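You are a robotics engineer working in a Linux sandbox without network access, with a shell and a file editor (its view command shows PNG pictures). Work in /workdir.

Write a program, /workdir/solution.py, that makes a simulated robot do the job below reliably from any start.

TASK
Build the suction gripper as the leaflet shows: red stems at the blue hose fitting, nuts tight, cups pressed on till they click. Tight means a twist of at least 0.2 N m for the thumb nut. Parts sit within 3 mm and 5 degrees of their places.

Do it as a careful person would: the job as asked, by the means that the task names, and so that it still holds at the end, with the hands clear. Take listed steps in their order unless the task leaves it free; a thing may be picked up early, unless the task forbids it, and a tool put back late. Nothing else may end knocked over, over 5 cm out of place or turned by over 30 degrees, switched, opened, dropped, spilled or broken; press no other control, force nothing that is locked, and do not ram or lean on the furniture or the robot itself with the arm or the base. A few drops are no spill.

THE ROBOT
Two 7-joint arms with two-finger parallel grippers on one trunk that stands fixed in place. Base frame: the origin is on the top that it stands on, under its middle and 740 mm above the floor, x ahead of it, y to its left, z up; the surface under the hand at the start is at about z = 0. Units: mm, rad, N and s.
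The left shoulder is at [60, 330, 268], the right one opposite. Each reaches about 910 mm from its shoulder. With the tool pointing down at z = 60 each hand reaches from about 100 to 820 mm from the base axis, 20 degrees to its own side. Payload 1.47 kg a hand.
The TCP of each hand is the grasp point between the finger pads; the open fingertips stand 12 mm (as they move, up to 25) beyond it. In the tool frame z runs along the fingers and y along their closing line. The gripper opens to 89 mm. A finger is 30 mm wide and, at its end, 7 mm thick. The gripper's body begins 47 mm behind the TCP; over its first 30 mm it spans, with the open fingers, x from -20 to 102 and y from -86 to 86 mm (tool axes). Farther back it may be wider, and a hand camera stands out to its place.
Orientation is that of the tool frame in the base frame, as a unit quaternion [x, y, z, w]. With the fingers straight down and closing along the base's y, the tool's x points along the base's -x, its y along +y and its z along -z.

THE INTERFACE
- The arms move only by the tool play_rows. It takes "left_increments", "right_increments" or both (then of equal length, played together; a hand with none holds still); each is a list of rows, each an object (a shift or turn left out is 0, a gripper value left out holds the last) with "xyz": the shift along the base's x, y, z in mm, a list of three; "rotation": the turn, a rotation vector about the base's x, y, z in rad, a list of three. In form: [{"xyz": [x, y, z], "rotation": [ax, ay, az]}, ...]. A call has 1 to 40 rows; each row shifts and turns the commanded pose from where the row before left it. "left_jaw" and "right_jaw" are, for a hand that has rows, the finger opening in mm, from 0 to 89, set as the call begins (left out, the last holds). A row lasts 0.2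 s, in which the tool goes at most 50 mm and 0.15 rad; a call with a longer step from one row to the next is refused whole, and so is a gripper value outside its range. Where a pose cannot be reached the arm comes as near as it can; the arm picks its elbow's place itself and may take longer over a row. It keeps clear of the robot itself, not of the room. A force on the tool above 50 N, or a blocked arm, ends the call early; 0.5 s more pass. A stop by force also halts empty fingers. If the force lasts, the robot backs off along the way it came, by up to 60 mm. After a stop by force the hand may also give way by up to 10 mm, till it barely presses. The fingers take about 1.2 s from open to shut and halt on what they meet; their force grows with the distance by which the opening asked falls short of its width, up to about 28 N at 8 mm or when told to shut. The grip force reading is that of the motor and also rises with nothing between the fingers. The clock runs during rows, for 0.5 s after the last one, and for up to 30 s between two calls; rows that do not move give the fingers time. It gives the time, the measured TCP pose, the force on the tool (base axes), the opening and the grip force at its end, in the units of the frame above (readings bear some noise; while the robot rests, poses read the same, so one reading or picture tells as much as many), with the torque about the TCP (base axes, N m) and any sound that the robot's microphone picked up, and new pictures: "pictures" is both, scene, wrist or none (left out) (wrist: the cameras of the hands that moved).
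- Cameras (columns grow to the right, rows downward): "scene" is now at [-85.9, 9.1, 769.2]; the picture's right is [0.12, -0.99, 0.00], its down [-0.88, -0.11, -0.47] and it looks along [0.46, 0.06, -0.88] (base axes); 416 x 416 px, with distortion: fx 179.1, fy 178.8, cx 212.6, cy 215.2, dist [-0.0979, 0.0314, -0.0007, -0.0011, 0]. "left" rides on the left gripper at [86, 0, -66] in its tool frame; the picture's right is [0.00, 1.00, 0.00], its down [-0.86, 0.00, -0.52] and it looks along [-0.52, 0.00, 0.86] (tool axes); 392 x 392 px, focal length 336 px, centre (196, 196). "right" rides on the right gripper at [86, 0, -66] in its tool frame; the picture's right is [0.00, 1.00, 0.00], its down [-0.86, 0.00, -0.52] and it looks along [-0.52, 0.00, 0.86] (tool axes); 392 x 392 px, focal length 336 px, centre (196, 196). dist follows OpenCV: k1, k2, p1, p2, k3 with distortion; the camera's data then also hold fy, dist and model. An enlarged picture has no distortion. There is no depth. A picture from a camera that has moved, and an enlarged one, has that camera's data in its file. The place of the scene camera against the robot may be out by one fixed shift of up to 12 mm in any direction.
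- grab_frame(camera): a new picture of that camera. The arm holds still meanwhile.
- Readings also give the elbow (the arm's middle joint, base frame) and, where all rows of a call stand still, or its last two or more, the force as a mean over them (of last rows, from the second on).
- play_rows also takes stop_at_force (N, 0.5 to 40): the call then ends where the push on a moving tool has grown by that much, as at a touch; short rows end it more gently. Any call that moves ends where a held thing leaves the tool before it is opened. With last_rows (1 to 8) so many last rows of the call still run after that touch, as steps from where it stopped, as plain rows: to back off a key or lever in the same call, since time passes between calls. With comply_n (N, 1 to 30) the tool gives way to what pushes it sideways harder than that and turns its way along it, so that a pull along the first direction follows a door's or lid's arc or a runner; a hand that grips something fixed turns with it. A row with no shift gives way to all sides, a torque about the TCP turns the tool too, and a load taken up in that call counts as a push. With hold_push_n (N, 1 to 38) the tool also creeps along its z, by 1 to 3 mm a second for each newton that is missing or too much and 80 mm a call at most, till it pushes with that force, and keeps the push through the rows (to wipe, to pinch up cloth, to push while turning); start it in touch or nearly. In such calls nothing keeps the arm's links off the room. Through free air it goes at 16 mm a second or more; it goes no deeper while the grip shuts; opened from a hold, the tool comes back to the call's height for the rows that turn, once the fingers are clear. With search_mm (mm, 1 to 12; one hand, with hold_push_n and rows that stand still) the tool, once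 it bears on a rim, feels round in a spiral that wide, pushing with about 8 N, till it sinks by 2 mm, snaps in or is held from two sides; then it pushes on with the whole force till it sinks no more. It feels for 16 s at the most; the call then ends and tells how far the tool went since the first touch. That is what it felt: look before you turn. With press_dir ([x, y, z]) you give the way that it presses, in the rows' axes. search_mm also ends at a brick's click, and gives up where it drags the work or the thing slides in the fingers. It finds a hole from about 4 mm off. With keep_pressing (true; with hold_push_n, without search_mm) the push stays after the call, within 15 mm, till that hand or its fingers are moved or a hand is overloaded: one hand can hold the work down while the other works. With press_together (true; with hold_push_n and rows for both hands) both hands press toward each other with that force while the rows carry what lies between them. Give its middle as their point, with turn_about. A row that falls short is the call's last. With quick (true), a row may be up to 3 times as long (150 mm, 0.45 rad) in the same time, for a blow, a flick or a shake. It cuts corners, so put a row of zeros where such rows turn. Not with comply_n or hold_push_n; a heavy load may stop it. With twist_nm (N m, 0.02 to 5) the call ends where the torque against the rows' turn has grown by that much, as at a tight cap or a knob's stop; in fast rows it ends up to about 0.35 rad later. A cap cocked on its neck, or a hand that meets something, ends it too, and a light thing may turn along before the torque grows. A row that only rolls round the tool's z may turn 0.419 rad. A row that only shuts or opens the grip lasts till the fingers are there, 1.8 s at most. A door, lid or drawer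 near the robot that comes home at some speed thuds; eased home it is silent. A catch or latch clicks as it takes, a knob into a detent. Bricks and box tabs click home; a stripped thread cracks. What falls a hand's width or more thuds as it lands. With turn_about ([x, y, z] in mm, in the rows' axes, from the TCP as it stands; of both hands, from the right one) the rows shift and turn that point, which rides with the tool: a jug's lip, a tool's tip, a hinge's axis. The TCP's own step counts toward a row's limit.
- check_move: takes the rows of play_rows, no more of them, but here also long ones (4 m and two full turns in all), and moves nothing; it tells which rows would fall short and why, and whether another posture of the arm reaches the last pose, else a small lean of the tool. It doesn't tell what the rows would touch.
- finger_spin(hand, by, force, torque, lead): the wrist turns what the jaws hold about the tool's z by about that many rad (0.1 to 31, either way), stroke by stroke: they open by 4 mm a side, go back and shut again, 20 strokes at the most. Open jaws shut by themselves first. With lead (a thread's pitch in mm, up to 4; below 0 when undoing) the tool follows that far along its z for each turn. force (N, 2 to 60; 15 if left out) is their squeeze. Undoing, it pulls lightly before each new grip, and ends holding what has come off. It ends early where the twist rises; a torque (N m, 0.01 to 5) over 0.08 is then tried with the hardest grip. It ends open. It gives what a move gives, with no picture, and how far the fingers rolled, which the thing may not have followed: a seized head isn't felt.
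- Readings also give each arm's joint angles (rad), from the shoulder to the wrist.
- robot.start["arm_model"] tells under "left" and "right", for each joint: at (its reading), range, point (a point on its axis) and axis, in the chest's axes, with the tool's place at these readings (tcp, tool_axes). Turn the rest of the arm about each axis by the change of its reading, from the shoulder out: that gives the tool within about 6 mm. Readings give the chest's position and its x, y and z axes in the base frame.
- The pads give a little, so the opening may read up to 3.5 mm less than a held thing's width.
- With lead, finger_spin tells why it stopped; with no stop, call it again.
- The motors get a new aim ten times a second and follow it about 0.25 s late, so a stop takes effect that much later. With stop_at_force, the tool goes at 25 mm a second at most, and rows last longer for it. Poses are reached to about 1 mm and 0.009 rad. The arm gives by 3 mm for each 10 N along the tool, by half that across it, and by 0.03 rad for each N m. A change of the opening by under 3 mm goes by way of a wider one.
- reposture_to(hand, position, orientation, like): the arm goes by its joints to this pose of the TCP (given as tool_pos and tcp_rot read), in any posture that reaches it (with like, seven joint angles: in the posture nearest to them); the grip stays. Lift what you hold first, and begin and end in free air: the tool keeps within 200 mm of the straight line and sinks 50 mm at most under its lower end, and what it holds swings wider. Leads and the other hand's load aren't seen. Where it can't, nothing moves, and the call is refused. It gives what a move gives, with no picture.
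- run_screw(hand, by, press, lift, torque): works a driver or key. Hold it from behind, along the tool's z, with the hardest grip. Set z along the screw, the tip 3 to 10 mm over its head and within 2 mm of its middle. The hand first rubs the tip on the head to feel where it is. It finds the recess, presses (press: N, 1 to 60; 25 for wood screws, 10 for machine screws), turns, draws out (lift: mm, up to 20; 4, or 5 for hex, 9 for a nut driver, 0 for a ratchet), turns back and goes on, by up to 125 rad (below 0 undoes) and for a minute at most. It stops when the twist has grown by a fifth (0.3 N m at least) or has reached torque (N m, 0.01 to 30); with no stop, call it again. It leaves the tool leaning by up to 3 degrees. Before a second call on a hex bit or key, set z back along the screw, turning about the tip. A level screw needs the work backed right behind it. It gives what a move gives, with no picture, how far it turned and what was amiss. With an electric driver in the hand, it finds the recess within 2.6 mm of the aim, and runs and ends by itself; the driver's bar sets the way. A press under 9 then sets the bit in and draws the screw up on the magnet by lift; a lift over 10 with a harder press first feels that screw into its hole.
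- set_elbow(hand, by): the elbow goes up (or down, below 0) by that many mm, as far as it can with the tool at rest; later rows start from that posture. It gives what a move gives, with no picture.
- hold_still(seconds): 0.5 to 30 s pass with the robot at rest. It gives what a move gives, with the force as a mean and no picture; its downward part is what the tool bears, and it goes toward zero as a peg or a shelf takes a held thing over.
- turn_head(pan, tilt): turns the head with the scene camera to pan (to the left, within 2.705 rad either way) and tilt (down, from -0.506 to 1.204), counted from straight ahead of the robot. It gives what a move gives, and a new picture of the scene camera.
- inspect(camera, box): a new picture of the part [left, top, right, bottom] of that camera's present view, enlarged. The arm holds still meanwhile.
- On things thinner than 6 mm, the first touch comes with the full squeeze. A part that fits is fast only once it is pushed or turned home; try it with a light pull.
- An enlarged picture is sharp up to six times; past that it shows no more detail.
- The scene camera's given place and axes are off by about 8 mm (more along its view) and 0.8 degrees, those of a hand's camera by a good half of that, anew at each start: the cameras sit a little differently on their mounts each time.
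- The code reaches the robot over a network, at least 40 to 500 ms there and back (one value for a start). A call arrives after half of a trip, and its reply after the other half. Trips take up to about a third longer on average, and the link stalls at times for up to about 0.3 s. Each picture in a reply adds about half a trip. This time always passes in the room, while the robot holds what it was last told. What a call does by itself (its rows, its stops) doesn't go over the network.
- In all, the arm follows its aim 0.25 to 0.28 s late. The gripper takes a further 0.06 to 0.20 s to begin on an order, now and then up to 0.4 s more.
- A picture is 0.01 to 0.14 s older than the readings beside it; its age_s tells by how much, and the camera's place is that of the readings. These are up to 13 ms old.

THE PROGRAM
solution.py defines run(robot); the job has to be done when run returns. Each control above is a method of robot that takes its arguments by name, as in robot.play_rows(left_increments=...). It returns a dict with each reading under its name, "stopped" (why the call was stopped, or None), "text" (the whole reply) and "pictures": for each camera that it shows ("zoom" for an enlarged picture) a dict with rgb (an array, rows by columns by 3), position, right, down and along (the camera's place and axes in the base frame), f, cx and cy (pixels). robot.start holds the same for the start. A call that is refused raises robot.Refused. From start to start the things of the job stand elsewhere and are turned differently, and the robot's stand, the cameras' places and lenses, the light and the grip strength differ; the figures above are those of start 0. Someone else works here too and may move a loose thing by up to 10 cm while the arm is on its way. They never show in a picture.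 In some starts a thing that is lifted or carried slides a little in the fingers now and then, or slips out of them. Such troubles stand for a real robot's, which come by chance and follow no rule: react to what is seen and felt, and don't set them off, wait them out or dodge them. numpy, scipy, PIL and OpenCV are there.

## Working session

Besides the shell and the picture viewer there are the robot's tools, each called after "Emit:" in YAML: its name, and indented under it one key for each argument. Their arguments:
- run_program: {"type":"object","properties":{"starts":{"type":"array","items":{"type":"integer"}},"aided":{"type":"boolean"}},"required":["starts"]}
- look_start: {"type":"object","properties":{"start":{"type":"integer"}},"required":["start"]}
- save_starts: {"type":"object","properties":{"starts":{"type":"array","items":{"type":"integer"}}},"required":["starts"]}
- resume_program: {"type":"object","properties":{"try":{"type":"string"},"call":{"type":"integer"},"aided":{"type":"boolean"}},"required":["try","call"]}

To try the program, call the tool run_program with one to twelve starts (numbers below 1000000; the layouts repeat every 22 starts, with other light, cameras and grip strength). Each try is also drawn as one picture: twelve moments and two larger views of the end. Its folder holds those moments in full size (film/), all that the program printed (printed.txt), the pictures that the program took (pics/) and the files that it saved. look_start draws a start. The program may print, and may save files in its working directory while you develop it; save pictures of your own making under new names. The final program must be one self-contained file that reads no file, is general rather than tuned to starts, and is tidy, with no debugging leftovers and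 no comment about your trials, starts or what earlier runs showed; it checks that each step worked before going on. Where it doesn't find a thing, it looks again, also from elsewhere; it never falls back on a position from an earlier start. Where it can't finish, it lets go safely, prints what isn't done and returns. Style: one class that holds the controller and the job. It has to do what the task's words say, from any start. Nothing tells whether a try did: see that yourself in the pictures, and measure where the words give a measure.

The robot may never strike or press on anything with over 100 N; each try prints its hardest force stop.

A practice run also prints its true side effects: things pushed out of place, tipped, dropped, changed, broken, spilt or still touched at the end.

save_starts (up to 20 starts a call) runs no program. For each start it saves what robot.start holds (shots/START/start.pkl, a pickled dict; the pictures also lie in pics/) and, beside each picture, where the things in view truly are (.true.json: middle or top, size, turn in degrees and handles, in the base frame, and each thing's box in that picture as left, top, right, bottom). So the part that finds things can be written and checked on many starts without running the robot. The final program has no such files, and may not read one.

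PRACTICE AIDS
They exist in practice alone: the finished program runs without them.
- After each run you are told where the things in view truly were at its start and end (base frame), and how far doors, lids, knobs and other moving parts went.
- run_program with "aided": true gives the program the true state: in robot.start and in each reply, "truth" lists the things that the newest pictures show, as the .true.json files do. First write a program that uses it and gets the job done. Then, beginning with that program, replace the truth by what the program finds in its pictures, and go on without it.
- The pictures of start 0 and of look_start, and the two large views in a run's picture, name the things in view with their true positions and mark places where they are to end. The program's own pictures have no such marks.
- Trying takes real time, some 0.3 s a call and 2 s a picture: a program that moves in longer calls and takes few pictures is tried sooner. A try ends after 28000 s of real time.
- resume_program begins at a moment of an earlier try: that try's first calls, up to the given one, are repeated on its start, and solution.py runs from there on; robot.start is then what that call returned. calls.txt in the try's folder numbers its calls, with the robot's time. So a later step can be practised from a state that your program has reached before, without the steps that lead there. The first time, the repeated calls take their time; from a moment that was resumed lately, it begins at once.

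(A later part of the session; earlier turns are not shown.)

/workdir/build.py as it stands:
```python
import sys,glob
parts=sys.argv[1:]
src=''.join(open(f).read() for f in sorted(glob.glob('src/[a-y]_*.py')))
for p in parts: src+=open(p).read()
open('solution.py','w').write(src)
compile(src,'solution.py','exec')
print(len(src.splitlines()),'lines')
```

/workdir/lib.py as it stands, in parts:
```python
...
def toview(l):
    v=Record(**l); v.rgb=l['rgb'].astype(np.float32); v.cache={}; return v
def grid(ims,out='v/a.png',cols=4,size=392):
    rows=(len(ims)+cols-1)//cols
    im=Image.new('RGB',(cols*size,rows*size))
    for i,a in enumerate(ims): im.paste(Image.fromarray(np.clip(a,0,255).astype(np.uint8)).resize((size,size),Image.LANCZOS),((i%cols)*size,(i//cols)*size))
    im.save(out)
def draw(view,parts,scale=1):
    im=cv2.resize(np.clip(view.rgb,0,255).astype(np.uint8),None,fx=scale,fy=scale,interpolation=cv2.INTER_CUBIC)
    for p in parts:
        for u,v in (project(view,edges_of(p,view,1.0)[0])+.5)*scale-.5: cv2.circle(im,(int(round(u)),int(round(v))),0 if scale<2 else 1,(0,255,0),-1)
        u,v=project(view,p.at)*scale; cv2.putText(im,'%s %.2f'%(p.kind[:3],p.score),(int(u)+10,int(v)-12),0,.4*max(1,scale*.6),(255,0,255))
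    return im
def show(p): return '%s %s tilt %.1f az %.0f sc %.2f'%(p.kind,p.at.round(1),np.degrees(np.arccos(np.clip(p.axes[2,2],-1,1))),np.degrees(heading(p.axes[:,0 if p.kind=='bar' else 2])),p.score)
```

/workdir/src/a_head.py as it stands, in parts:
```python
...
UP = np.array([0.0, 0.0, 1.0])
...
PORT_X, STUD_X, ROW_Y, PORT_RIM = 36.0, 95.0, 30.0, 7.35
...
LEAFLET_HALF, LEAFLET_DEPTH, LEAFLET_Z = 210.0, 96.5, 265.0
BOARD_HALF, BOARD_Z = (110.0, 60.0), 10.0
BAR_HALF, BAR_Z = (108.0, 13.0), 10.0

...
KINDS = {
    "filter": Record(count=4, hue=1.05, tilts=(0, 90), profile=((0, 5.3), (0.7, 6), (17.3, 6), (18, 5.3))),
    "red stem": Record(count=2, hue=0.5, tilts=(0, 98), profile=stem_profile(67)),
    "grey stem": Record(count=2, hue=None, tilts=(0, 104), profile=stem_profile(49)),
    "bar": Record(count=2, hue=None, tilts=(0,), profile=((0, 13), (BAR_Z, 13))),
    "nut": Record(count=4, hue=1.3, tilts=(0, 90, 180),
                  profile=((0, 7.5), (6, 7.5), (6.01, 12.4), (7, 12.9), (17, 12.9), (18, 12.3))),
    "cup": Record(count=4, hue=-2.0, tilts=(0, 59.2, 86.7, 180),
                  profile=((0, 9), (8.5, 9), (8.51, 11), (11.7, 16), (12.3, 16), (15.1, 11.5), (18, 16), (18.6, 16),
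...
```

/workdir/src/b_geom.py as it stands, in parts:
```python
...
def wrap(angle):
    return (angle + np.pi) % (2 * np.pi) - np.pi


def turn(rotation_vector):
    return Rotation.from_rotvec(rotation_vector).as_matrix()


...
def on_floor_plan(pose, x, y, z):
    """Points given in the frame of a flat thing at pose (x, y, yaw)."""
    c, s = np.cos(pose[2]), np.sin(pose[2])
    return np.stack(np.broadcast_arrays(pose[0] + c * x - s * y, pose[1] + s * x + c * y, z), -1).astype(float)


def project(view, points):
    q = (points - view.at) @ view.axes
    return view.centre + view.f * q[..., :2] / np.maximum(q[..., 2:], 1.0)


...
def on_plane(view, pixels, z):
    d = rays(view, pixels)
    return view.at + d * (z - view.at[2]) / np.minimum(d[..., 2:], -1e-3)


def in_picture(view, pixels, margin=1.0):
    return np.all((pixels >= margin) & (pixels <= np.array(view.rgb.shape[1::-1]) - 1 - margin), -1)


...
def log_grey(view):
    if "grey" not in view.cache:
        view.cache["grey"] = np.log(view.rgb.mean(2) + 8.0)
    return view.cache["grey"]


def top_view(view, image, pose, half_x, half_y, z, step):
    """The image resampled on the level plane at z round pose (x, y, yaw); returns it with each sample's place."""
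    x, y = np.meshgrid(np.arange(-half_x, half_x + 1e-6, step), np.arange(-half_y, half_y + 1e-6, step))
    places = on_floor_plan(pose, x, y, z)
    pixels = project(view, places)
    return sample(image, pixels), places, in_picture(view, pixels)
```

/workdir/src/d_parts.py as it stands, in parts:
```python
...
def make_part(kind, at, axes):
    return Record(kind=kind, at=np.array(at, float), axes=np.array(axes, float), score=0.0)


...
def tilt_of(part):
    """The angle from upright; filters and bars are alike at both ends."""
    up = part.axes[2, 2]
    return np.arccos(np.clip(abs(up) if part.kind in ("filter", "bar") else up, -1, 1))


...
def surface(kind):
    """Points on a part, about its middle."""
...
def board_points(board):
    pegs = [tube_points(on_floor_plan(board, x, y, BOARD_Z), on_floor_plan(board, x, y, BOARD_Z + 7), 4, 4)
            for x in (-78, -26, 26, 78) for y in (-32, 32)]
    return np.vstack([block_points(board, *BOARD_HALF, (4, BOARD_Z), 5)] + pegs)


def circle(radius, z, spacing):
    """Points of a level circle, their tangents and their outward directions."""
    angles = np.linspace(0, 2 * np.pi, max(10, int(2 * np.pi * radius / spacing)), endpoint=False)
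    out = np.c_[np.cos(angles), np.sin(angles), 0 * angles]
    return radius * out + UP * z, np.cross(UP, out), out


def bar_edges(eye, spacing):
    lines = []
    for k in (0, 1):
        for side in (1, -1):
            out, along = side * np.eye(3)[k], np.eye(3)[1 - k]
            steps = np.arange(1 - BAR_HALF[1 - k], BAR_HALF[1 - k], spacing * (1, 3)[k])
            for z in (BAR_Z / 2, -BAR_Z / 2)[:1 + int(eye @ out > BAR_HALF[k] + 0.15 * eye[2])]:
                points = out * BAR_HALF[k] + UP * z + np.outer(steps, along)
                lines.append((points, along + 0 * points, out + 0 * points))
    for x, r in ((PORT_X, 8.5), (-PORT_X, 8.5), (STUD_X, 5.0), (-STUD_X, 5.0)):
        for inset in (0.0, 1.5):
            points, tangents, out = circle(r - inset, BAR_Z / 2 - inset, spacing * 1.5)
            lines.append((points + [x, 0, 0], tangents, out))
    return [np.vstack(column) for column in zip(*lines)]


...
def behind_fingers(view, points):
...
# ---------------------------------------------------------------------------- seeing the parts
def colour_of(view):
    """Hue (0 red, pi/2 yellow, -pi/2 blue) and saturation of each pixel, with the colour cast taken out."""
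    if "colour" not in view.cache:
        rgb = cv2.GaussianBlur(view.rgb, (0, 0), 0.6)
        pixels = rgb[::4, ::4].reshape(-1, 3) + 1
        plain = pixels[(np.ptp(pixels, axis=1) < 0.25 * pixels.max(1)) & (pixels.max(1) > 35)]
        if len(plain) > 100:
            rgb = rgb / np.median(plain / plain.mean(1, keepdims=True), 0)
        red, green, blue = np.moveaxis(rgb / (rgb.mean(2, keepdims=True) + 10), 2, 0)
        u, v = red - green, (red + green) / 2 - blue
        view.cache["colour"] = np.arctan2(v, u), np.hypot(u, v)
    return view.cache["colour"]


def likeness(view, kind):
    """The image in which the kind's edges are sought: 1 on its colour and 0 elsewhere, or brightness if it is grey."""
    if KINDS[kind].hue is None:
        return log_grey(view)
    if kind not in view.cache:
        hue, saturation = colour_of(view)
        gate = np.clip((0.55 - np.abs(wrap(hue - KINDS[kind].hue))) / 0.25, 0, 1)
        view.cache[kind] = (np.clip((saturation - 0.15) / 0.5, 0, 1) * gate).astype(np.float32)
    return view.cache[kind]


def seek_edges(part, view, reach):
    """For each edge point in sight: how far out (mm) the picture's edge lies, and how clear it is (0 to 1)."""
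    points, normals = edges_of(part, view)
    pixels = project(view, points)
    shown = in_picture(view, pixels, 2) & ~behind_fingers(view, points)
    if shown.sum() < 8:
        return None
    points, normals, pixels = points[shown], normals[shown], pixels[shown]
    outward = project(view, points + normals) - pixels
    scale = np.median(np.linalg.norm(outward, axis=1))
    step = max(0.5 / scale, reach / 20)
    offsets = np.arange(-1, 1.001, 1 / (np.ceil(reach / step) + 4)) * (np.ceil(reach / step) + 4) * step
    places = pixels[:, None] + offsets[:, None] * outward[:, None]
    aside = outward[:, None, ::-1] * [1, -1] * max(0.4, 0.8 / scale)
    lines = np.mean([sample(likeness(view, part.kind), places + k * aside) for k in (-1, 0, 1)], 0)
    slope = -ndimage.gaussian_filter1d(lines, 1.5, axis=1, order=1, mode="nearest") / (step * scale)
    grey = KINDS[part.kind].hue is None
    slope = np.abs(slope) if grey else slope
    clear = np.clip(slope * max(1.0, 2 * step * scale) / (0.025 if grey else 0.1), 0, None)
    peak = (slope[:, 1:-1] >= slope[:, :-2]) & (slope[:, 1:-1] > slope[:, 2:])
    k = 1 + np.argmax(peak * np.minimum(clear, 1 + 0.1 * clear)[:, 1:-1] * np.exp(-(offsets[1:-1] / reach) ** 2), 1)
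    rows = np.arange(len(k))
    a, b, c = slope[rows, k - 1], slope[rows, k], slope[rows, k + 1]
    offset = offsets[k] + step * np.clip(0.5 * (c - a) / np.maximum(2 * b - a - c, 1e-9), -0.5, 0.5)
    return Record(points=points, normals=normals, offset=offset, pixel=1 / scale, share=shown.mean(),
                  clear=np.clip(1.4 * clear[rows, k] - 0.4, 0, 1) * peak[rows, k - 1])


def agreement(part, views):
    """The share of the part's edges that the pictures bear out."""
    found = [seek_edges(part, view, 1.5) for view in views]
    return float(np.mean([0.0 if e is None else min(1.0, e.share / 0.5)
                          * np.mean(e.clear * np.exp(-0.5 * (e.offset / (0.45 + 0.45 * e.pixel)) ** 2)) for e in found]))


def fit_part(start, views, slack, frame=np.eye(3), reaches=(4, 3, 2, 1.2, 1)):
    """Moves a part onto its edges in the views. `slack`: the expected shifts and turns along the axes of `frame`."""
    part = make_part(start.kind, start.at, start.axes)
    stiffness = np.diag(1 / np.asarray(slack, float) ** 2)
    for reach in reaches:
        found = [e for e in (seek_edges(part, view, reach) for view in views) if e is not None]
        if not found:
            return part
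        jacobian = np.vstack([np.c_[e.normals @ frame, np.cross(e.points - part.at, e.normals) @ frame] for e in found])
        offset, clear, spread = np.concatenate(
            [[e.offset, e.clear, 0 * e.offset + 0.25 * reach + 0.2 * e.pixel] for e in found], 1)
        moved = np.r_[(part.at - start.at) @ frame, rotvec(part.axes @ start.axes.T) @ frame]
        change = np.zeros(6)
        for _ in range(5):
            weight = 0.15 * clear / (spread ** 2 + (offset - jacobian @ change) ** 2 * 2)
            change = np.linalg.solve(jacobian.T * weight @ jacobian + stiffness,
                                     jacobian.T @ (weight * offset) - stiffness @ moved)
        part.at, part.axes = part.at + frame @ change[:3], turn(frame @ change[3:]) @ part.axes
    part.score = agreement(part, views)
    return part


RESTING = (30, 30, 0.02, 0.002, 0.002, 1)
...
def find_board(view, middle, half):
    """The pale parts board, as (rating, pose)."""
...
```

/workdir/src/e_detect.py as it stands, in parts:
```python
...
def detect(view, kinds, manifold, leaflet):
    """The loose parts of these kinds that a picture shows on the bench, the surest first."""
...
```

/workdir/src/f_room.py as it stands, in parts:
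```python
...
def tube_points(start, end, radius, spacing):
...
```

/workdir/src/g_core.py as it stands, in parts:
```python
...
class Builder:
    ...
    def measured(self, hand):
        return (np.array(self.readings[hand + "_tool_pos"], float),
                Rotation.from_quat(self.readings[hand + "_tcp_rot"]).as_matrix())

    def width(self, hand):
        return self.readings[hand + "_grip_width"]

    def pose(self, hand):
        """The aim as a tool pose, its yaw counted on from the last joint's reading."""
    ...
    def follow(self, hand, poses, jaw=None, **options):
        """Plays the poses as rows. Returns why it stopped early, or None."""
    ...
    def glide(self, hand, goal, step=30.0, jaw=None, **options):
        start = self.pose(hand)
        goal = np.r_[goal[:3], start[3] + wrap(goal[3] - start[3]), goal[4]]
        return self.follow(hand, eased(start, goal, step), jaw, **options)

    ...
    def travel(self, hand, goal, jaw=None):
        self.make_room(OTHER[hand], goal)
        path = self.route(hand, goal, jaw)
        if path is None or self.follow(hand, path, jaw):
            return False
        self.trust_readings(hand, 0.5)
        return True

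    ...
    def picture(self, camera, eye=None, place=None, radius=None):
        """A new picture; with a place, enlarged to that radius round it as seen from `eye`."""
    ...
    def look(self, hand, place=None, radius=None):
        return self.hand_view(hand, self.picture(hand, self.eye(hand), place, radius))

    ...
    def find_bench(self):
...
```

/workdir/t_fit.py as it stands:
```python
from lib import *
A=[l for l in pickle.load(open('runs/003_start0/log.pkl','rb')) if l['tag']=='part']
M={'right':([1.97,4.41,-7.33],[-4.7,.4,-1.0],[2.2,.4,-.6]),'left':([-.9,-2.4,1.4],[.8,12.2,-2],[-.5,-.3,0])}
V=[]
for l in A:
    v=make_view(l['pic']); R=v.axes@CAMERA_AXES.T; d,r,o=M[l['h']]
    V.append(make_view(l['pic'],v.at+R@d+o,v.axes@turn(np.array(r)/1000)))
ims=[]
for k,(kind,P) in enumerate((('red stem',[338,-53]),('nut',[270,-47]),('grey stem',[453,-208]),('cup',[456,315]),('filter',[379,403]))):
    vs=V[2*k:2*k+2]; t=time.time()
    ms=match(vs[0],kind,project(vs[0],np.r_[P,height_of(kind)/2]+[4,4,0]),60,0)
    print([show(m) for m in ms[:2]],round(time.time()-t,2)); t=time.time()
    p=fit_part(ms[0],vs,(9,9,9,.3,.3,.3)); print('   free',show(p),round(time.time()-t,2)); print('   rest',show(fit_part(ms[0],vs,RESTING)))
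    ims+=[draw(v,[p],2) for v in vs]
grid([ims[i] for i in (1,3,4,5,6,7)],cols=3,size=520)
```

View /workdir/v/a.png

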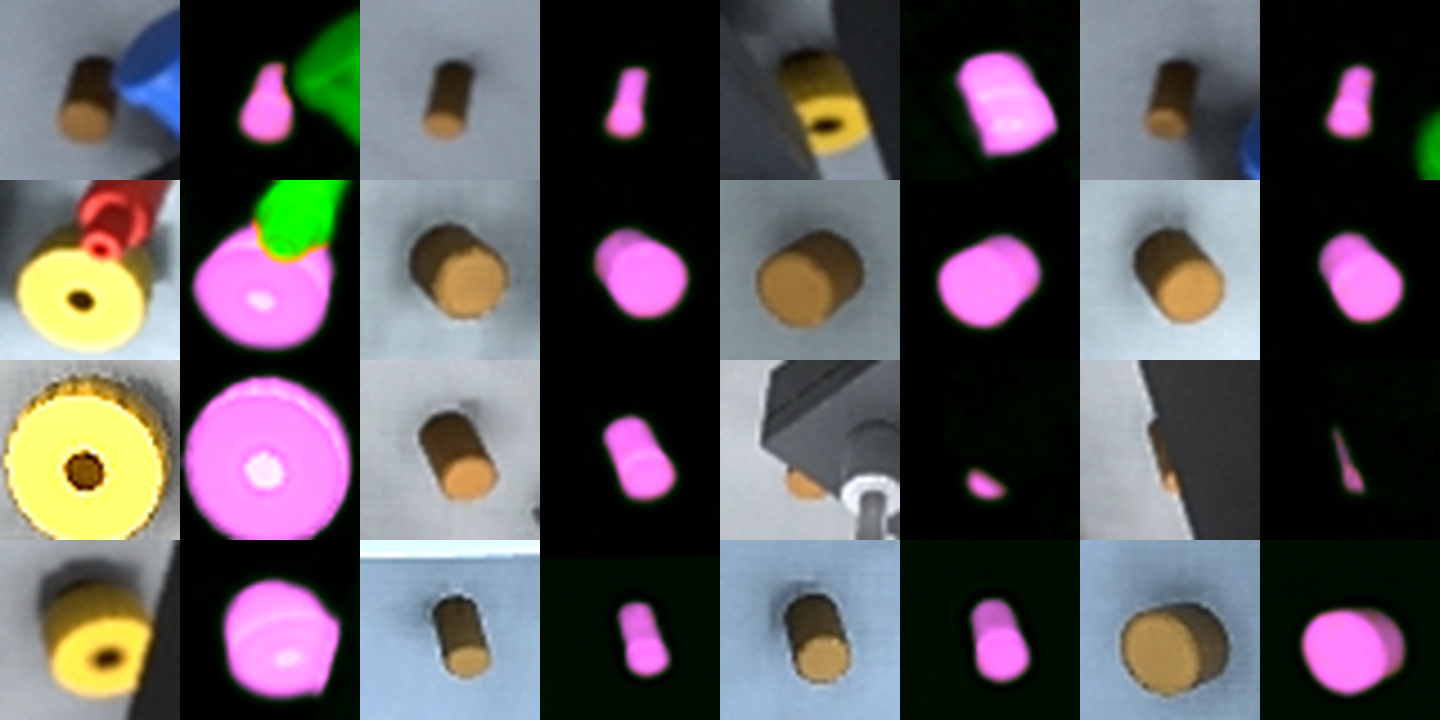

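```bash
cd /workdir && python - <<'E'
s=open('src/d_parts.py').read()
a=s.index('def colour_of(view)'); b=s.index('def seek_edges')
s=s[:a]+'''def colour_of(view):
    """Hue (0 red, pi/2 yellow, -pi/2 blue), saturation and chroma of each pixel, with the colour cast taken out."""
    if "colour" not in view.cache:
        rgb = cv2.GaussianBlur(view.rgb, (0, 0), 0.6)
        pixels = rgb[::4, ::4].reshape(-1, 3) + 1
        plain = pixels[(np.ptp(pixels, axis=1) < 0.25 * pixels.max(1)) & (pixels.max(1) > 35)]
        if len(plain) > 100:
            rgb = rgb / np.median(plain / plain.mean(1, keepdims=True), 0)
        u, v = rgb[..., 0] - rgb[..., 1], rgb[..., :2].mean(2) - rgb[..., 2]
        chroma = np.hypot(u, v)
        view.cache["colour"] = np.arctan2(v, u), chroma / (rgb.mean(2) + 10), chroma
    return view.cache["colour"]


def likeness(view, kind):
    """The image in which the kind's edges are sought: 1 on its colour and 0 elsewhere, or brightness if it is grey."""
    if KINDS[kind].hue is None:
        return log_grey(view)
    if kind not in view.cache:
        hue, saturation, chroma = colour_of(view)
        gate = np.clip((0.55 - np.abs(wrap(hue - KINDS[kind].hue))) / 0.25, 0, 1)
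        strongest, vivid = [cv2.dilate(image * gate, np.ones((5, 5))) for image in (chroma, saturation)]
        mask = np.clip(chroma * gate / (strongest + 1), 0, 0.85) / 0.85 * np.clip((vivid - 0.15) / 0.2, 0, 1)
        view.cache[kind] = mask.astype(np.float32)
    return view.cache[kind]


def filling(part, view):
    """The share of the part's face that has its colour in the picture."""
    points = part.at + surface(part.kind) * (1, 0.6, 1) @ part.axes.T if part.kind == "bar" else \\
        part.at + surface(part.kind) * (0.6, 0.6, 0.9) @ part.axes.T
    pixels = project(view, points)
    pixels = pixels[in_picture(view, pixels) & ~behind_fingers(view, points)]
    if not len(pixels):
        return 0.0
    hue, saturation, _ = [image[tuple(np.round(pixels).astype(int).T[::-1])] for image in colour_of(view)]
    if KINDS[part.kind].hue is None:
        return np.mean(saturation < 0.25)
    return np.mean((saturation > 0.2) * np.clip((0.26 - np.abs(wrap(hue - KINDS[part.kind].hue))) / 0.12, 0, 1))


'''+s[b:]
a=s.index('def agreement'); b=s.index('def fit_part')
s=s[:a]+'''def agreement(part, views):
    """The share of the part's edges that the pictures bear out, if its colour is right too."""
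    scores = []
    for view in views:
        edges = seek_edges(part, view, 1.5)
        if edges is None:
            scores.append(0.0)
            continue
        borne = edges.clear * np.exp(-0.5 * (edges.offset / (0.45 + 0.45 * edges.pixel)) ** 2)
        score = borne.mean()
        if part.kind == "bar":
            inner = np.abs((edges.points - part.at) @ part.axes[:, 1]) < BAR_HALF[1] - 0.5
            score = np.sqrt(borne[inner].mean() * borne[~inner].mean()) if 0 < inner.mean() < 1 else 0.0
        scores.append(score * min(1.0, edges.share / 0.5) * min(1.0, filling(part, view) / 0.75))
    return float(np.mean(scores))


'''+s[b:]
s=s.replace('''    for x, r in ((PORT_X, 8.5), (-PORT_X, 8.5), (STUD_X, 5.0), (-STUD_X, 5.0)):
        for inset in (0.0, 1.5):
            points, tangents, out = circle(r - inset, BAR_Z / 2 - inset, spacing * 1.5)
''','''    for x, r in ((PORT_X, BAR_HOLES[0]), (-PORT_X, BAR_HOLES[0]), (STUD_X, BAR_HOLES[1]), (-STUD_X, BAR_HOLES[1])):
        for depth in (0.0, BAR_CHAMFER):
            points, tangents, out = circle(r + BAR_CHAMFER - depth, BAR_Z / 2 - depth, spacing * 1.5)
''')
s=s.replace('''    pegs = [tube_points(on_floor_plan(board, x, y, BOARD_Z), on_floor_plan(board, x, y, BOARD_Z + 7), 4, 4)''','''    pegs = [tube_points(on_floor_plan(board, x, y, BOARD_Z), on_floor_plan(board, x, y, BOARD_Z + 7), 4, 4)''')
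open('src/d_parts.py','w').write(s)
s=open('src/a_head.py').read()
s=s.replace('BAR_HALF, BAR_Z = (108.0, 13.0), 10.0','BAR_HALF, BAR_Z, BAR_HOLES, BAR_CHAMFER = (108.0, 13.0), 10.0, (7.0, 3.5), 1.5').replace('hue=1.05','hue=1.0').replace('hue=1.3','hue=1.22').replace('hue=-2.0','hue=-1.95')
open('src/a_head.py','w').write(s)
E
cat > t_bar.py <<'E'
exec(open('t_fit.py').read().split('ims=[]')[0])
from scipy.optimize import minimize
import json
T=json.load(open(glob.glob('shots/0/pics/*scene.true.json')[0])); T=[v for v in T.values() if isinstance(v,list)][0]
bars=[o for o in T if o['name']=='clamp bar']; print(bars)
print(len(V))
for kind,k,P in (('red stem',0,[338,-53,30]),('cup',6,[456,315,13])):
    h,s,c=colour_of(V[k]); m=s>.4; print(kind,np.percentile(h[m],[5,50,95]))
sets=[(bars[0],V[6:8]),(bars[1],V[4:6])] if bars[0]['centre'][1]>0 else [(bars[1],V[6:8]),(bars[0],V[4:6])]
ims=[]
for o,vs in sets:
    p=fit_part(make_part('bar',o['centre'],turn(UP*np.radians(o['yaw']))),vs,RESTING); print(show(p)); ims+=[draw(v,[p],2) for v in vs]
for v in V[10:14]: ims.append(v.rgb)
grid(ims[:4],cols=2,size=700)
E
python t_bar.py; python t_fit.py >/dev/null; python t_bar.py >/dev/null
```

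```text
[{'name': 'clamp bar', 'centre': [435.0, 354.0, 5.0], 'size': [216.0, 26.0, 10.0], 'yaw': -100.0, 'tilt': 0, 'foot_top_z': [0.0, 10.0], 'box': [144, 181, 183, 196]}, {'name': 'clamp bar', 'centre': [407.0, -180.0, 5.0], 'size': [216.0, 26.0, 10.0], 'yaw': -90.0, 'tilt': 0, 'foot_top_z': [0.0, 10.0], 'box': [245, 199, 289, 208]}]
10
red stem [0.5  0.52 0.54]
cup [-2.03 -2.02 -1.94]
bar [434.5 353.5   5. ] tilt 0.0 az -99 sc 0.17
bar [ 406.8 -179.1    5. ] tilt 0.0 az -90 sc 0.08
```

View /workdir/v/a.png

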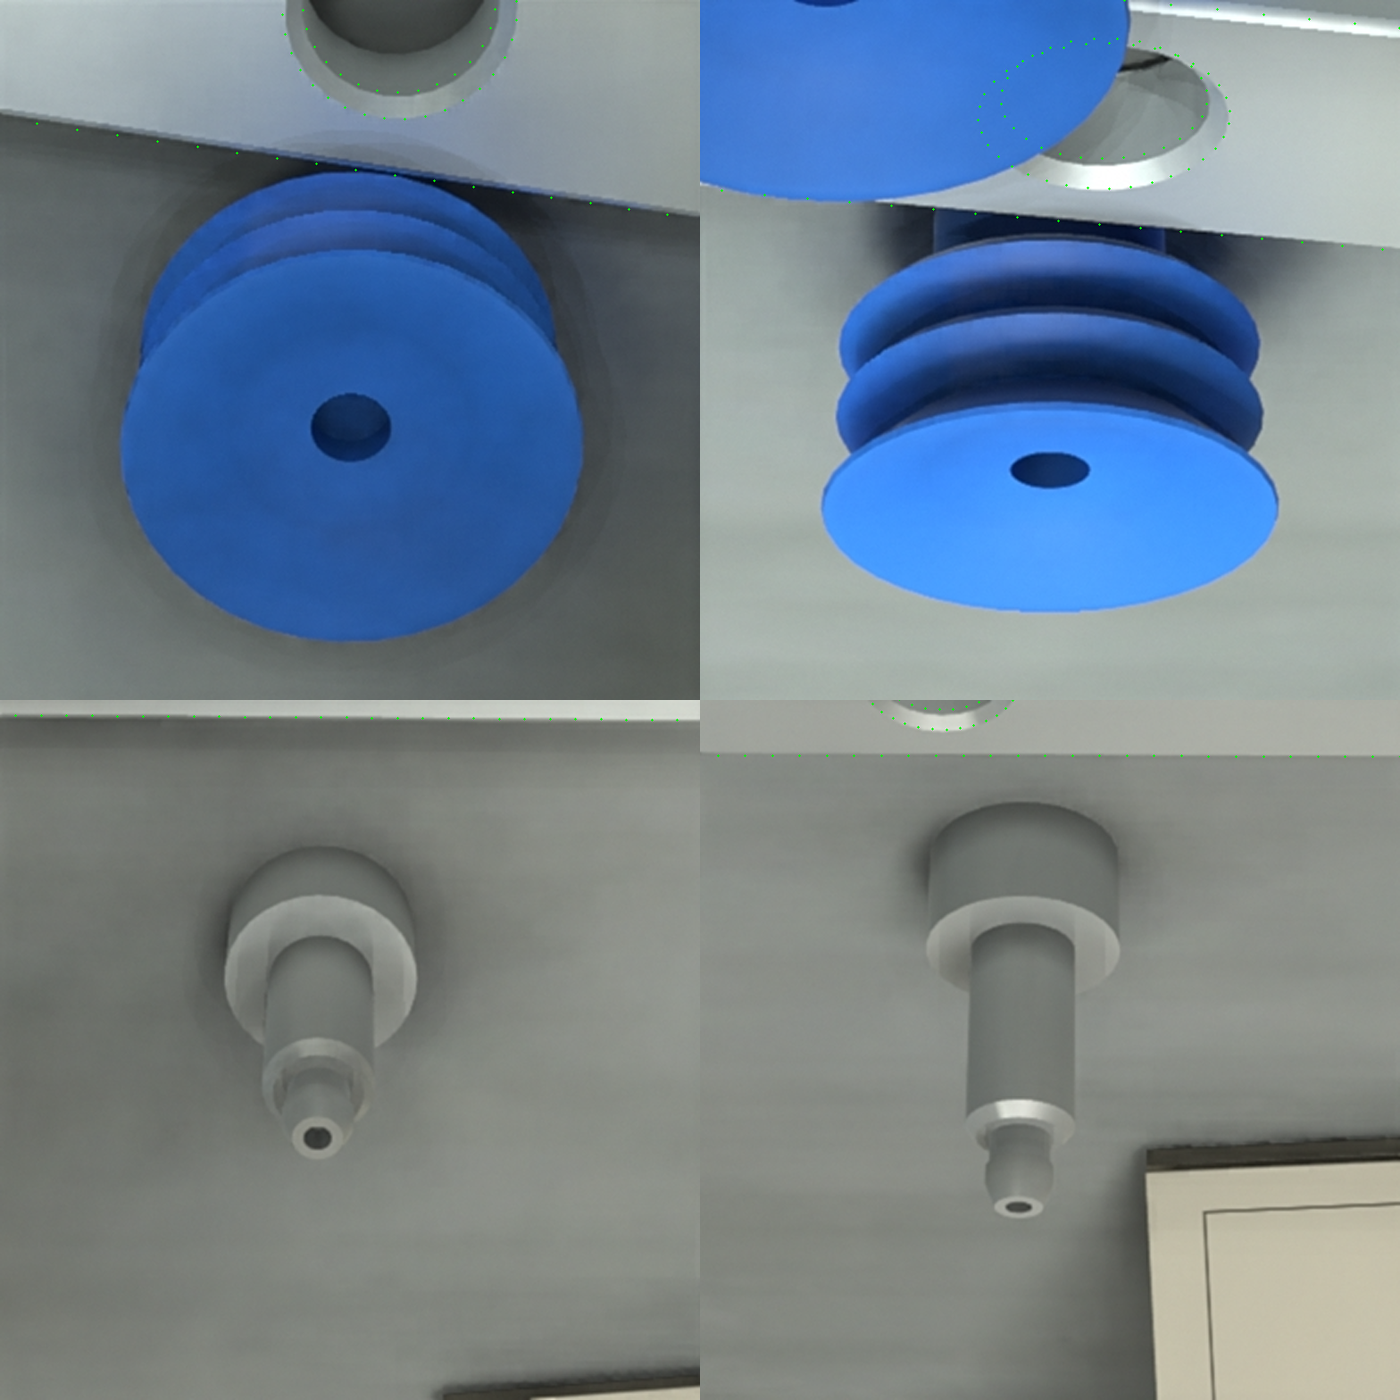

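```bash
cd /workdir && cat > t_det.py <<'E'
from lib import *
NAME={'dust filter':'filter','long stem':'red stem','short stem':'grey stem','clamp bar':'bar','thumb nut':'nut','suction cup':'cup'}
R={k:([],[]) for k in KINDS}; wrong=[]; bims=[]
for st in sys.argv[1:]:
  S=pickle.load(open('runs/007_start%s/survey.pkl'%st,'rb'))
  T={}
  for l in S['log']:
    for o in l['truth'] or []:
        if o['name'] in NAME: T[(NAME[o['name']],*np.round(o['centre'][:2],-1))]=o
  ims=[]
  for i,l in enumerate(S['log']):
    if l['tag'] in('head0','headm'): continue
    v=toview(l)
    if v.tool is None: del v.tool
    else: v.width=89
    ps=detect(v,KINDS,S['m'],S['leaflet'])
    for p in ps:
        d,o=min(((np.linalg.norm(p.at[:2]-o['centre'][:2]),o) for k,o in T.items() if k[0]==p.kind),key=lambda a:a[0],default=(999,None))
        R[p.kind][d>15].append((round(p.score,2),st,i))
        if d<15 and abs(np.degrees(tilt_of(p))-o['tilt'])>30: wrong.append((p.kind,round(p.score,2),st,i))
        if p.kind=='bar' and d<15 and l['tag']=='wrist': bims.append(draw(v,[p],2))
    ims.append(draw(v,ps))
  grid(ims,'v/d%s.png'%st)
for k,(t,f) in R.items(): print(k,'true',len(t),np.percentile([a[0] for a in t],[0,10,25,50,90]),'false',len(f),sorted(f)[::-1][:5])
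print(len(wrong),[w for w in wrong if w[0]!='nut'])
grid(bims[:4],cols=2,size=784)
E
python t_det.py 4 3 9 16
```

```text
Traceback (most recent call last):
  File "/workdir/t_det.py", line 19, in <module>
    R[p.kind][d>15].append((round(p.score,2),st,i))
    ~~~~~~~~~^^^^^^
TypeError: tuple indices must be integers or slices, not numpy.bool
```

View /workdir/v/a.png

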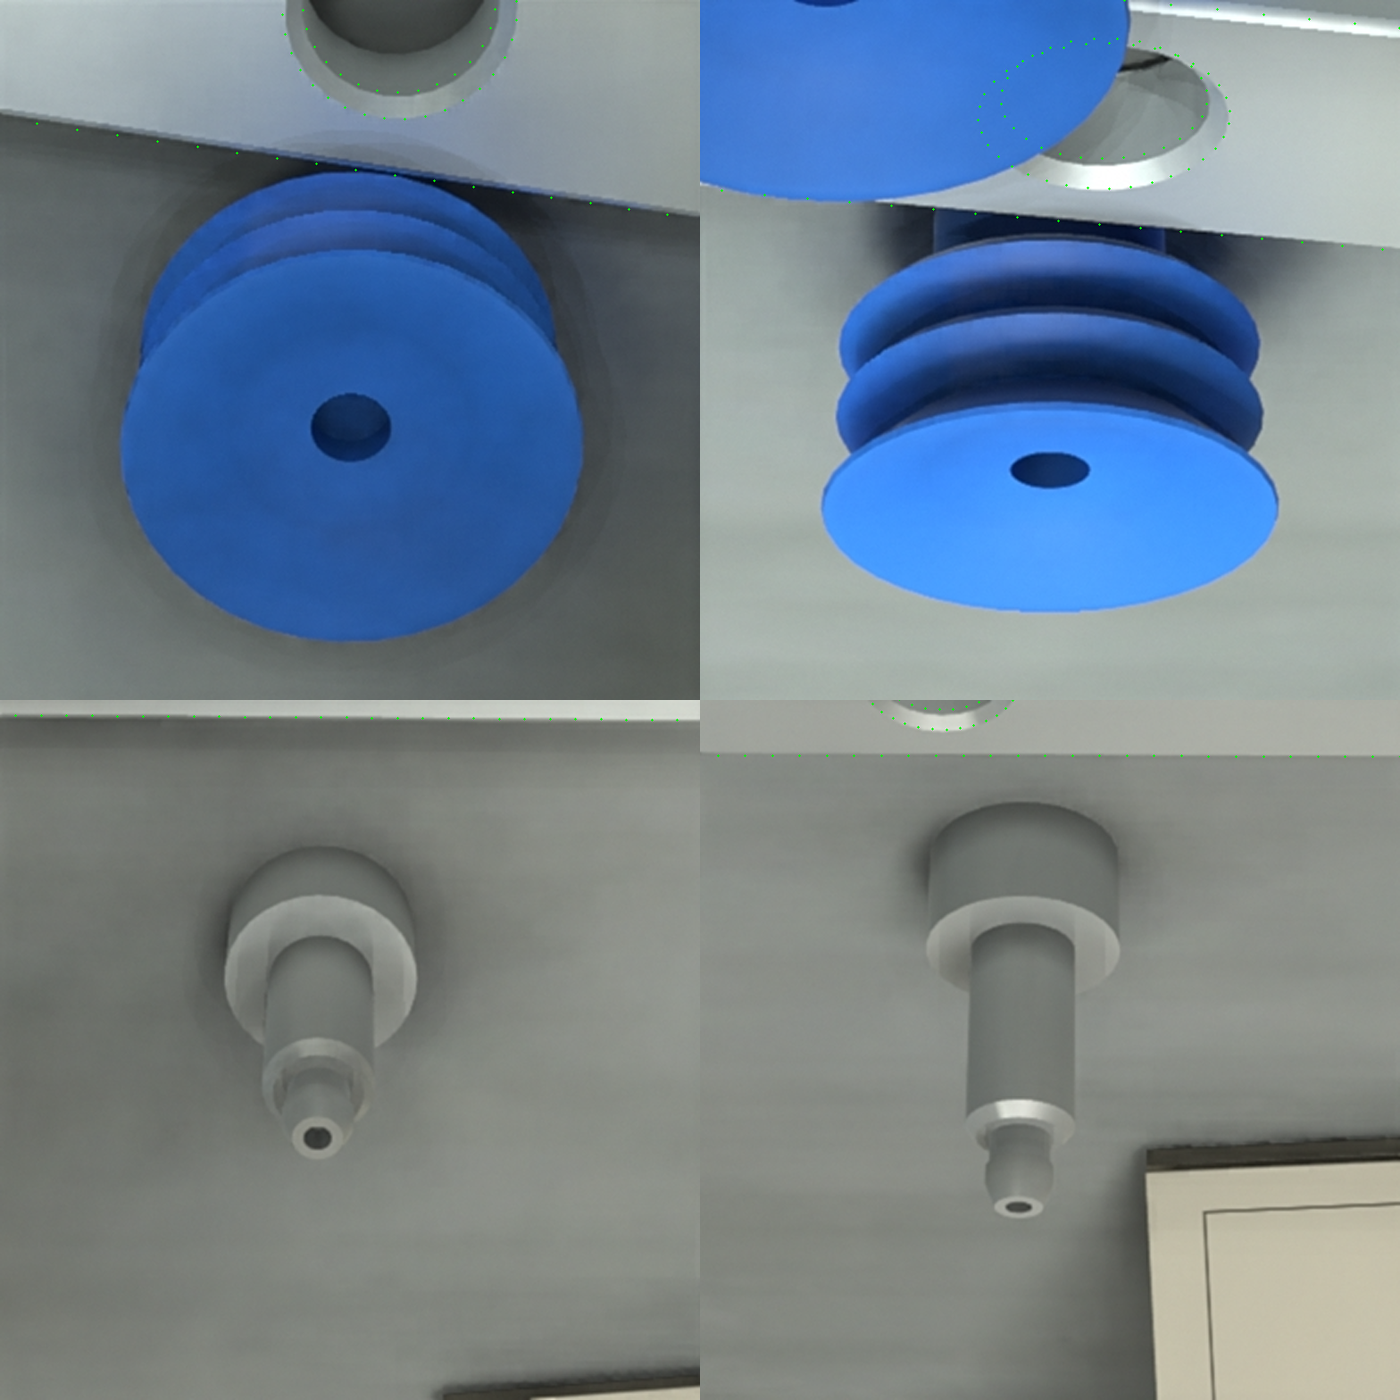

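```bash
cd /workdir && sed -i 's/\[d>15\]/[int(d>15)]/; s/round(p.score,2)/round(float(p.score),2)/g; s/grid(bims\[:4\],cols=2,size=784)/grid(bims[:2],cols=2,size=700)/' t_det.py && python t_det.py 4 3 9 16
```

```text
filter true 50 [0.44 0.59 0.75 0.81 0.89] false 6 [(0.57, '3', 3), (0.47, '3', 2), (0.45, '3', 3), (0.42, '4', 0), (0.37, '4', 2)]
red stem true 27 [0.3  0.5  0.7  0.77 0.86] false 11 [(0.73, '4', 10), (0.7, '4', 9), (0.7, '16', 0), (0.67, '16', 1), (0.64, '3', 0)]
grey stem true 27 [0.59 0.75 0.81 0.83 0.86] false 36 [(0.61, '4', 10), (0.57, '16', 13), (0.56, '3', 0), (0.5, '9', 12), (0.5, '9', 12)]
bar true 23 [0.42 0.51 0.68 0.75 0.82] false 134 [(0.6, '4', 4), (0.57, '16', 5), (0.55, '9', 14), (0.55, '3', 9), (0.53, '9', 12)]
nut true 44 [0.64 0.77 0.87 0.9  0.98] false 3 [(0.47, '3', 2), (0.34, '9', 2), (0.34, '9', 2)]
cup true 62 [0.44 0.62 0.72 0.9  0.96] false 5 [(0.67, '9', 2), (0.51, '9', 2), (0.43, '3', 2), (0.36, '9', 1), (0.36, '3', 2)]
43 [('filter', 0.85, '4', 0), ('filter', 0.59, '4', 0), ('filter', 0.93, '4', 1), ('red stem', 0.3, '4', 5), ('red stem', 0.32, '3', 0), ('cup', 0.84, '3', 1), ('filter', 0.83, '3', 1), ('filter', 0.44, '3', 9), ('filter', 0.45, '3', 10), ('filter', 0.82, '3', 11), ('red stem', 0.34, '9', 0), ('filter', 0.9, '9', 5), ('cup', 0.54, '9', 5), ('cup', 0.62, '9', 12), ('cup', 0.95, '9', 13), ('cup', 0.89, '9', 14), ('filter', 0.66, '16', 0), ('filter', 0.71, '16', 3), ('filter', 0.77, '16', 11)]
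```

```bash
cd /workdir && grep -n "stop_at_force" -B6 -A3 runs/00[456]_start0/solution.py | tail -40; python - <<'E'
import json,glob
for s in range(20):
    seen={}
    for f in glob.glob(f'/workdir/shots/{s}/pics/*.true.json'):
        T=[v for v in json.load(open(f)).values() if isinstance(v,list)][0]
        for o in T: seen[(o['name'],*o['centre'])]=o
    print(s,[(o['name'][:5],[int(c) for c in o['centre'][:3]],int(o['yaw']),o['tilt']) for o in seen.values() if o['name'] in('leaflet','parts board','torch','steel parts dish') or (o['name']=='clamp bar' and (o['tilt'] or o['centre'][2]>5))])
E
```

```text
runs/004_start0/solution.py-45-        x.upd(robot.hold_still(seconds=1)); show(h,'still')
runs/004_start0/solution.py-46-        inc(h,(0,0,0)); show(h,'0')
runs/004_start0/solution.py-47-        for d in ((.3,0,0),(.3,0,0),(-.3,0,0),(0,.5,0),(0,-.5,0)):
runs/004_start0/solution.py-48-            inc(h,d); show(h,str(d))
runs/004_start0/solution.py-49-        inc(h,(0,0,0),rot=(.005,0,0)); show(h,'rot')
runs/004_start0/solution.py-50-        inc(h,(0,0,-22),5); show(h,'down110')
runs/004_start0/solution.py:51:        r=inc(h,(0,0,-1.5),20,stop_at_force=3); show(h,'touch'); print(r['text'] if h=='right' else r['stopped'])
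runs/004_start0/solution.py-52-        x.upd(robot.hold_still(seconds=1)); show(h,'still')
runs/004_start0/solution.py-53-        inc(h,(0,0,-1)); show(h,'-1');inc(h,(0,0,-1)); show(h,'-1')
runs/004_start0/solution.py-54-        inc(h,(0,0,10)); show(h,'+10')
--
runs/006_start0/solution.py-53-        for i in range(3):
runs/006_start0/solution.py-54-            p=aim[0]-e*[.7,.7,0]; path([p,p]); e=err()
runs/006_start0/solution.py-55-        path(line(aim[0]-[0,0,5],4)); err(); path(line(aim[0]-[0,0,5],4)); err()
runs/006_start0/solution.py-56-        out.setdefault(mode,[]).append(E)
runs/006_start0/solution.py-57-    for m in out: print(m); print(np.array(out[m]).T)
runs/006_start0/solution.py-58-    path(line([302,90,110],10),-1.0,right_jaw=10); path(line([302,90,80],3))
runs/006_start0/solution.py:59:    r=path(line([302,90,68],12),stop_at_force=3); print(r['stopped'],r['right_tool_pos'],r['right_wrist_force'])
runs/006_start0/solution.py-60-    x.go(h,[302,90,200]); x.go(h,[330,-330,300],ori(-1.0))
runs/006_start0/solution.py-61-    x.go('left',[330,430,200],ori(-1.3)); x.go('left',[330,430,200],ori(-2.4))
runs/006_start0/solution.py-62-    p,R=x.pose('left')
0 [('leafl', [602, 30, 133], -84, 0), ('steel', [637, 540, 21], -90, 0), ('parts', [292, 375, 9], -90, 0)]
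1 [('parts', [292, 75, 9], -90, 0), ('leafl', [620, -196, 133], -92, 0)]
2 []
3 []
4 [('parts', [292, 175, 9], -90, 0), ('leafl', [617, -82, 133], -87, 0)]
5 [('leafl', [548, 103, 133], -88, 0), ('parts', [236, 412, 9], -91, 0)]
6 []
7 [('leafl', [619, 84, 133], -94, 0)]
8 [('leafl', [632, 227, 133], -90, 0), ('parts', [292, 475, 9], -90, 0)]
9 [('leafl', [578, -328, 133], -84, 0), ('parts', [186, 15, 9], -75, 0)]
10 []
11 [('leafl', [594, -164, 133], -93, 0), ('torch', [667, -550, 22], -104, 0), ('parts', [229, 168, 9], -81, 0)]
12 []
13 [('parts', [278, 232, 9], -96, 0), ('leafl', [597, -106, 133], -88, 0)]
14 []
15 [('leafl', [607, 139, 133], -90, 0), ('steel', [637, 640, 21], -90, 0)]
16 [('leafl', [536, 178, 133], -94, 0)]
17 [('leafl', [562, -82, 133], -92, 0)]
18 [('parts', [292, 475, 9], -90, 0)]
19 [('parts', [292, 175, 9], -90, 0), ('leafl', [613, -134, 133], -91, 0)]
```

```bash
cd /workdir && cat > t_board.py <<'E'
from lib import *
ims=[]
for st in (4,3,9,16):
  S=pickle.load(open('runs/007_start%s/survey.pkl'%st,'rb')); m=S['m']
  T={o['name']:o for l in S['log'] for o in l['truth'] or []}
  print(st,'truth',[(T[k]['centre'],T[k]['yaw'],T[k]['size']) for k in('parts board','leaflet')], 'leaflet',on_floor_plan(S['leaflet'],LEAFLET_DEPTH,0,0),np.degrees(S['leaflet'][2]))
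  best=None
  for l in S['log']:
    if l['tag']!='head': continue
    v=toview(l); t=time.time()
    r,p=find_board(v,on_plane(v,v.centre,10),190); print('   %.2f'%r,p[:2],'%.0f'%np.degrees(p[2]),end='')
    if best is None or r>best[0]: best=(r,p,v)
  print()
  ims.append(top_view(best[2],best[2].rgb,best[1],140,140,10,.7)[0])
grid(ims,cols=4,size=400)
E
python t_board.py
```

```text
Traceback (most recent call last):
  File "/workdir/t_board.py", line 6, in <module>
    print(st,'truth',[(T[k]['centre'],T[k]['yaw'],T[k]['size']) for k in('parts board','leaflet')], 'leaflet',on_floor_plan(S['leaflet'],LEAFLET_DEPTH,0,0),np.degrees(S['leaflet'][2]))
                       ~^^^
KeyError: 'leaflet'
```

View /workdir/v/a.png

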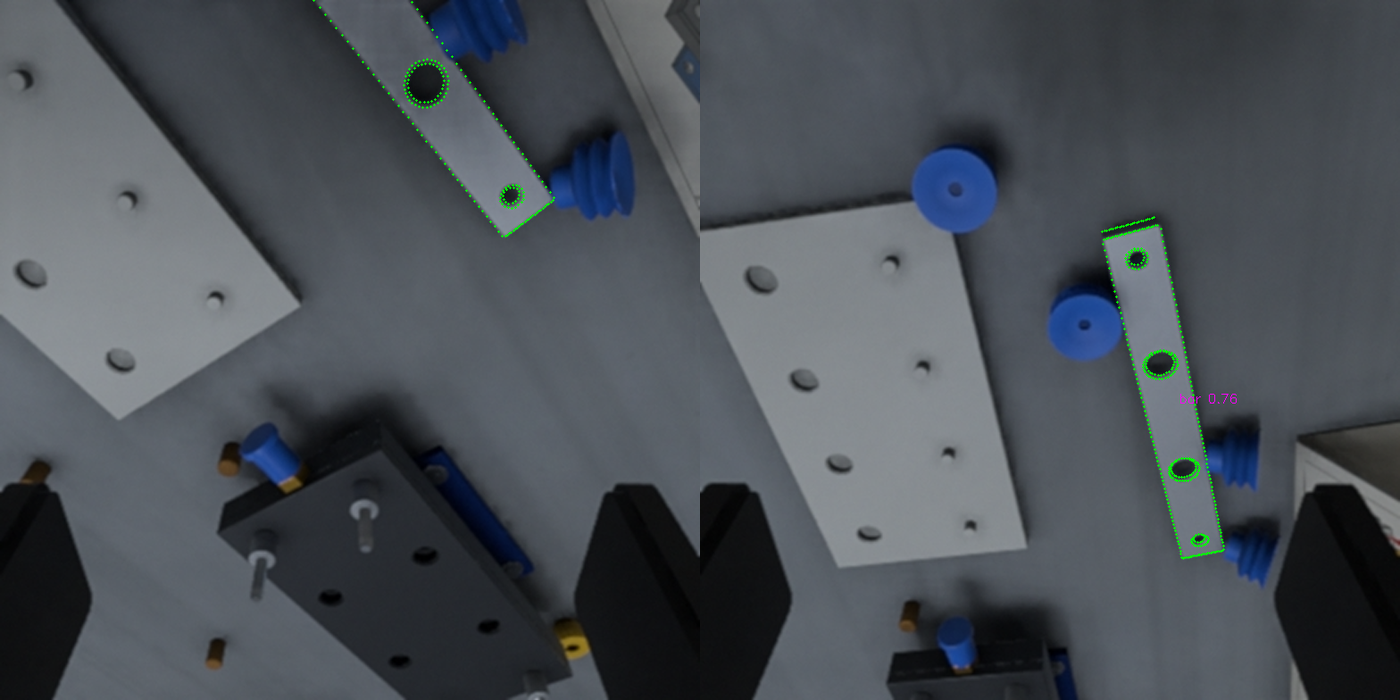

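```bash
cd /workdir && sed -i "s/for k in('parts board','leaflet')\]/for k in('parts board','leaflet') if k in T],m/" t_board.py && python t_board.py
```

```text
4 truth [([292.0, 175.0, 9.0], -90.0, [220.0, 120.0, 17.0])] [ 302.12 -110.1     1.57] leaflet [606.1  -60.61   0.  ] 5.019741662795367
   0.05 [ 351.94 -321.52] 109   0.02 [ 252.44 -301.97] 69   0.17 [ 485.27 -216.73] 169   0.12 [ 142.95 -136.2 ] 135   0.00 [  -6.02 -464.5 ] 0   0.04 [310.92  34.45] 106
3 truth [([472.0, 341.0, 9.0], -135.0, [220.0, 120.0, 17.0])] [276.87 133.11   0.79] leaflet [540.37 -29.81   0.  ] -49.98420666976369
   0.06 [211.   -90.37] 138   0.06 [115.98  71.03] 40   0.20 [462.1  -46.78] 43   0.11 [360.7   64.24] 37   0.07 [423.06 113.02] 34   0.02 [261.35 232.26] 29
9 truth [([186.0, 15.0, 9.0], -75.0, [220.0, 120.0, 17.0]), ([578.0, -328.0, 133.0], -84.0, [420.0, 193.0, 265.0])] [ 301.96 -209.98    1.57] leaflet [ 581.57 -331.39    0.  ] 5.019741662795367
   0.03 [ 272.93 -313.29] 57   0.00 [ -29.4  -478.04] 0   0.16 [ 440.78 -236.98] 89   0.13 [191.41  -6.66] 106   0.04 [338.85 -18.73] 109   0.16 [196.42 -10.87] 112
16 truth [([252.0, 435.0, 9.0], -88.0, [220.0, 120.0, 17.0]), ([536.0, 178.0, 133.0], -94.0, [420.0, 193.0, 265.0])] [251.23 140.11   1.57] leaflet [543.13 172.4    0.  ] -5.293498649559451
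   0.00 [ -97.97 -186.79] 0   0.06 [209.91  -9.94] 158   0.17 [396.78 113.26] 140   0.13 [137.53 145.74] 95   0.07 [200.76 328.14] 32   0.03 [128.91 297.3 ] 100
```

View /workdir/v/a.png

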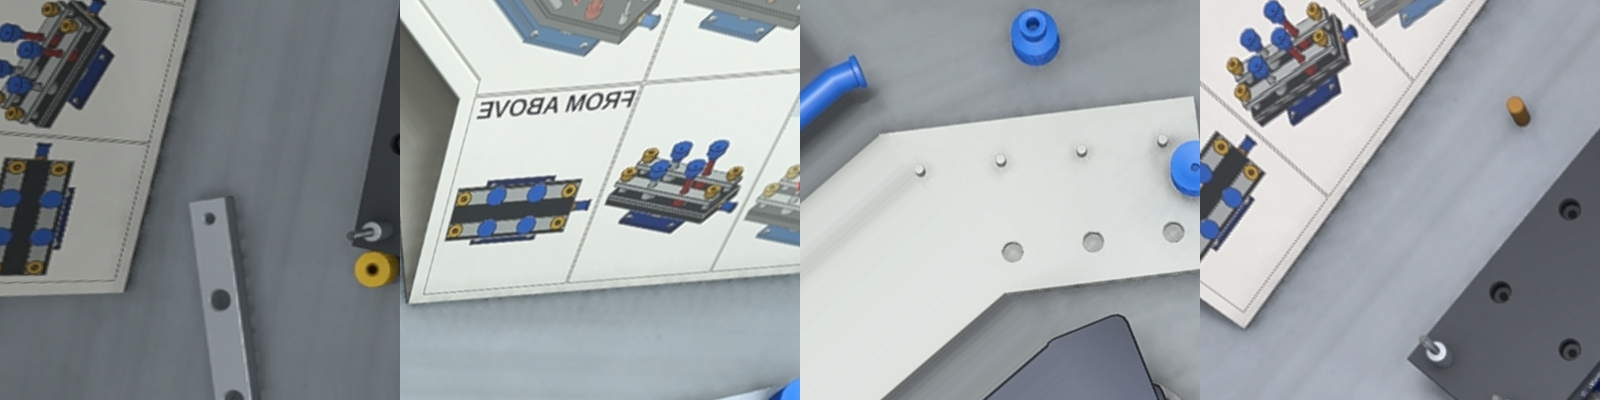

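```bash
cd /workdir && cat > x_touch.py <<'E'

def run(robot):
    np.set_printoptions(precision=2,suppress=True)
    b=Builder(robot); b.find_bench(); b.manifold=np.array([302,90,np.pi/2]); h='right'
    def touch(x,y,z,yaw,pitch,jaw,tag):
        p=np.array([x,y,z,yaw,pitch]); b.glide(h,p+[0,0,50,0,0],jaw=jaw); b.glide(h,p)
        r=b.follow(h,[p-[0,0,.8*k,0,0] for k in range(1,35)],stop_at_force=2)
        at,ax=b.measured(h); print(tag,pitch,at,b.pose(h)[4].round(3),b.width(h),b.readings[h+'_wrist_force'],str(r)[:40])
        b.glide(h,b.pose(h)+[0,0,50,0,0])
    b.travel(h,np.array([330,-520,170,-0.6+np.pi,0]),20)
    for pitch in (0,-.25,-.5,.25,.5,.8,1.0):
        touch(400,-520,25*np.cos(pitch)+16*abs(np.sin(pitch))+6,-.6+np.pi,pitch,20,'table')
    b.glide(h,np.array([400,-520,200,-.6+np.pi,0])); 
    b.look(h,b.measured(h)[0]-[0,0,12],30)
    b.travel(h,np.array([302,90,190,-1.6,0]),0)
    touch(302,90,84,-1.6,0,10,'plate')
    touch(272,-5,122,-1.6,0,0,'stud')
    b.travel(h,np.array([302,-40,170,-1.6,0]),89)
    b.glide(h,np.array([290,-90,120,1.0-2*np.pi,0])) if 0 else None
    b.look(h,np.array([272,-5,70]),25)
E
python build.py x_touch.py
```

```text
1048 lines
```

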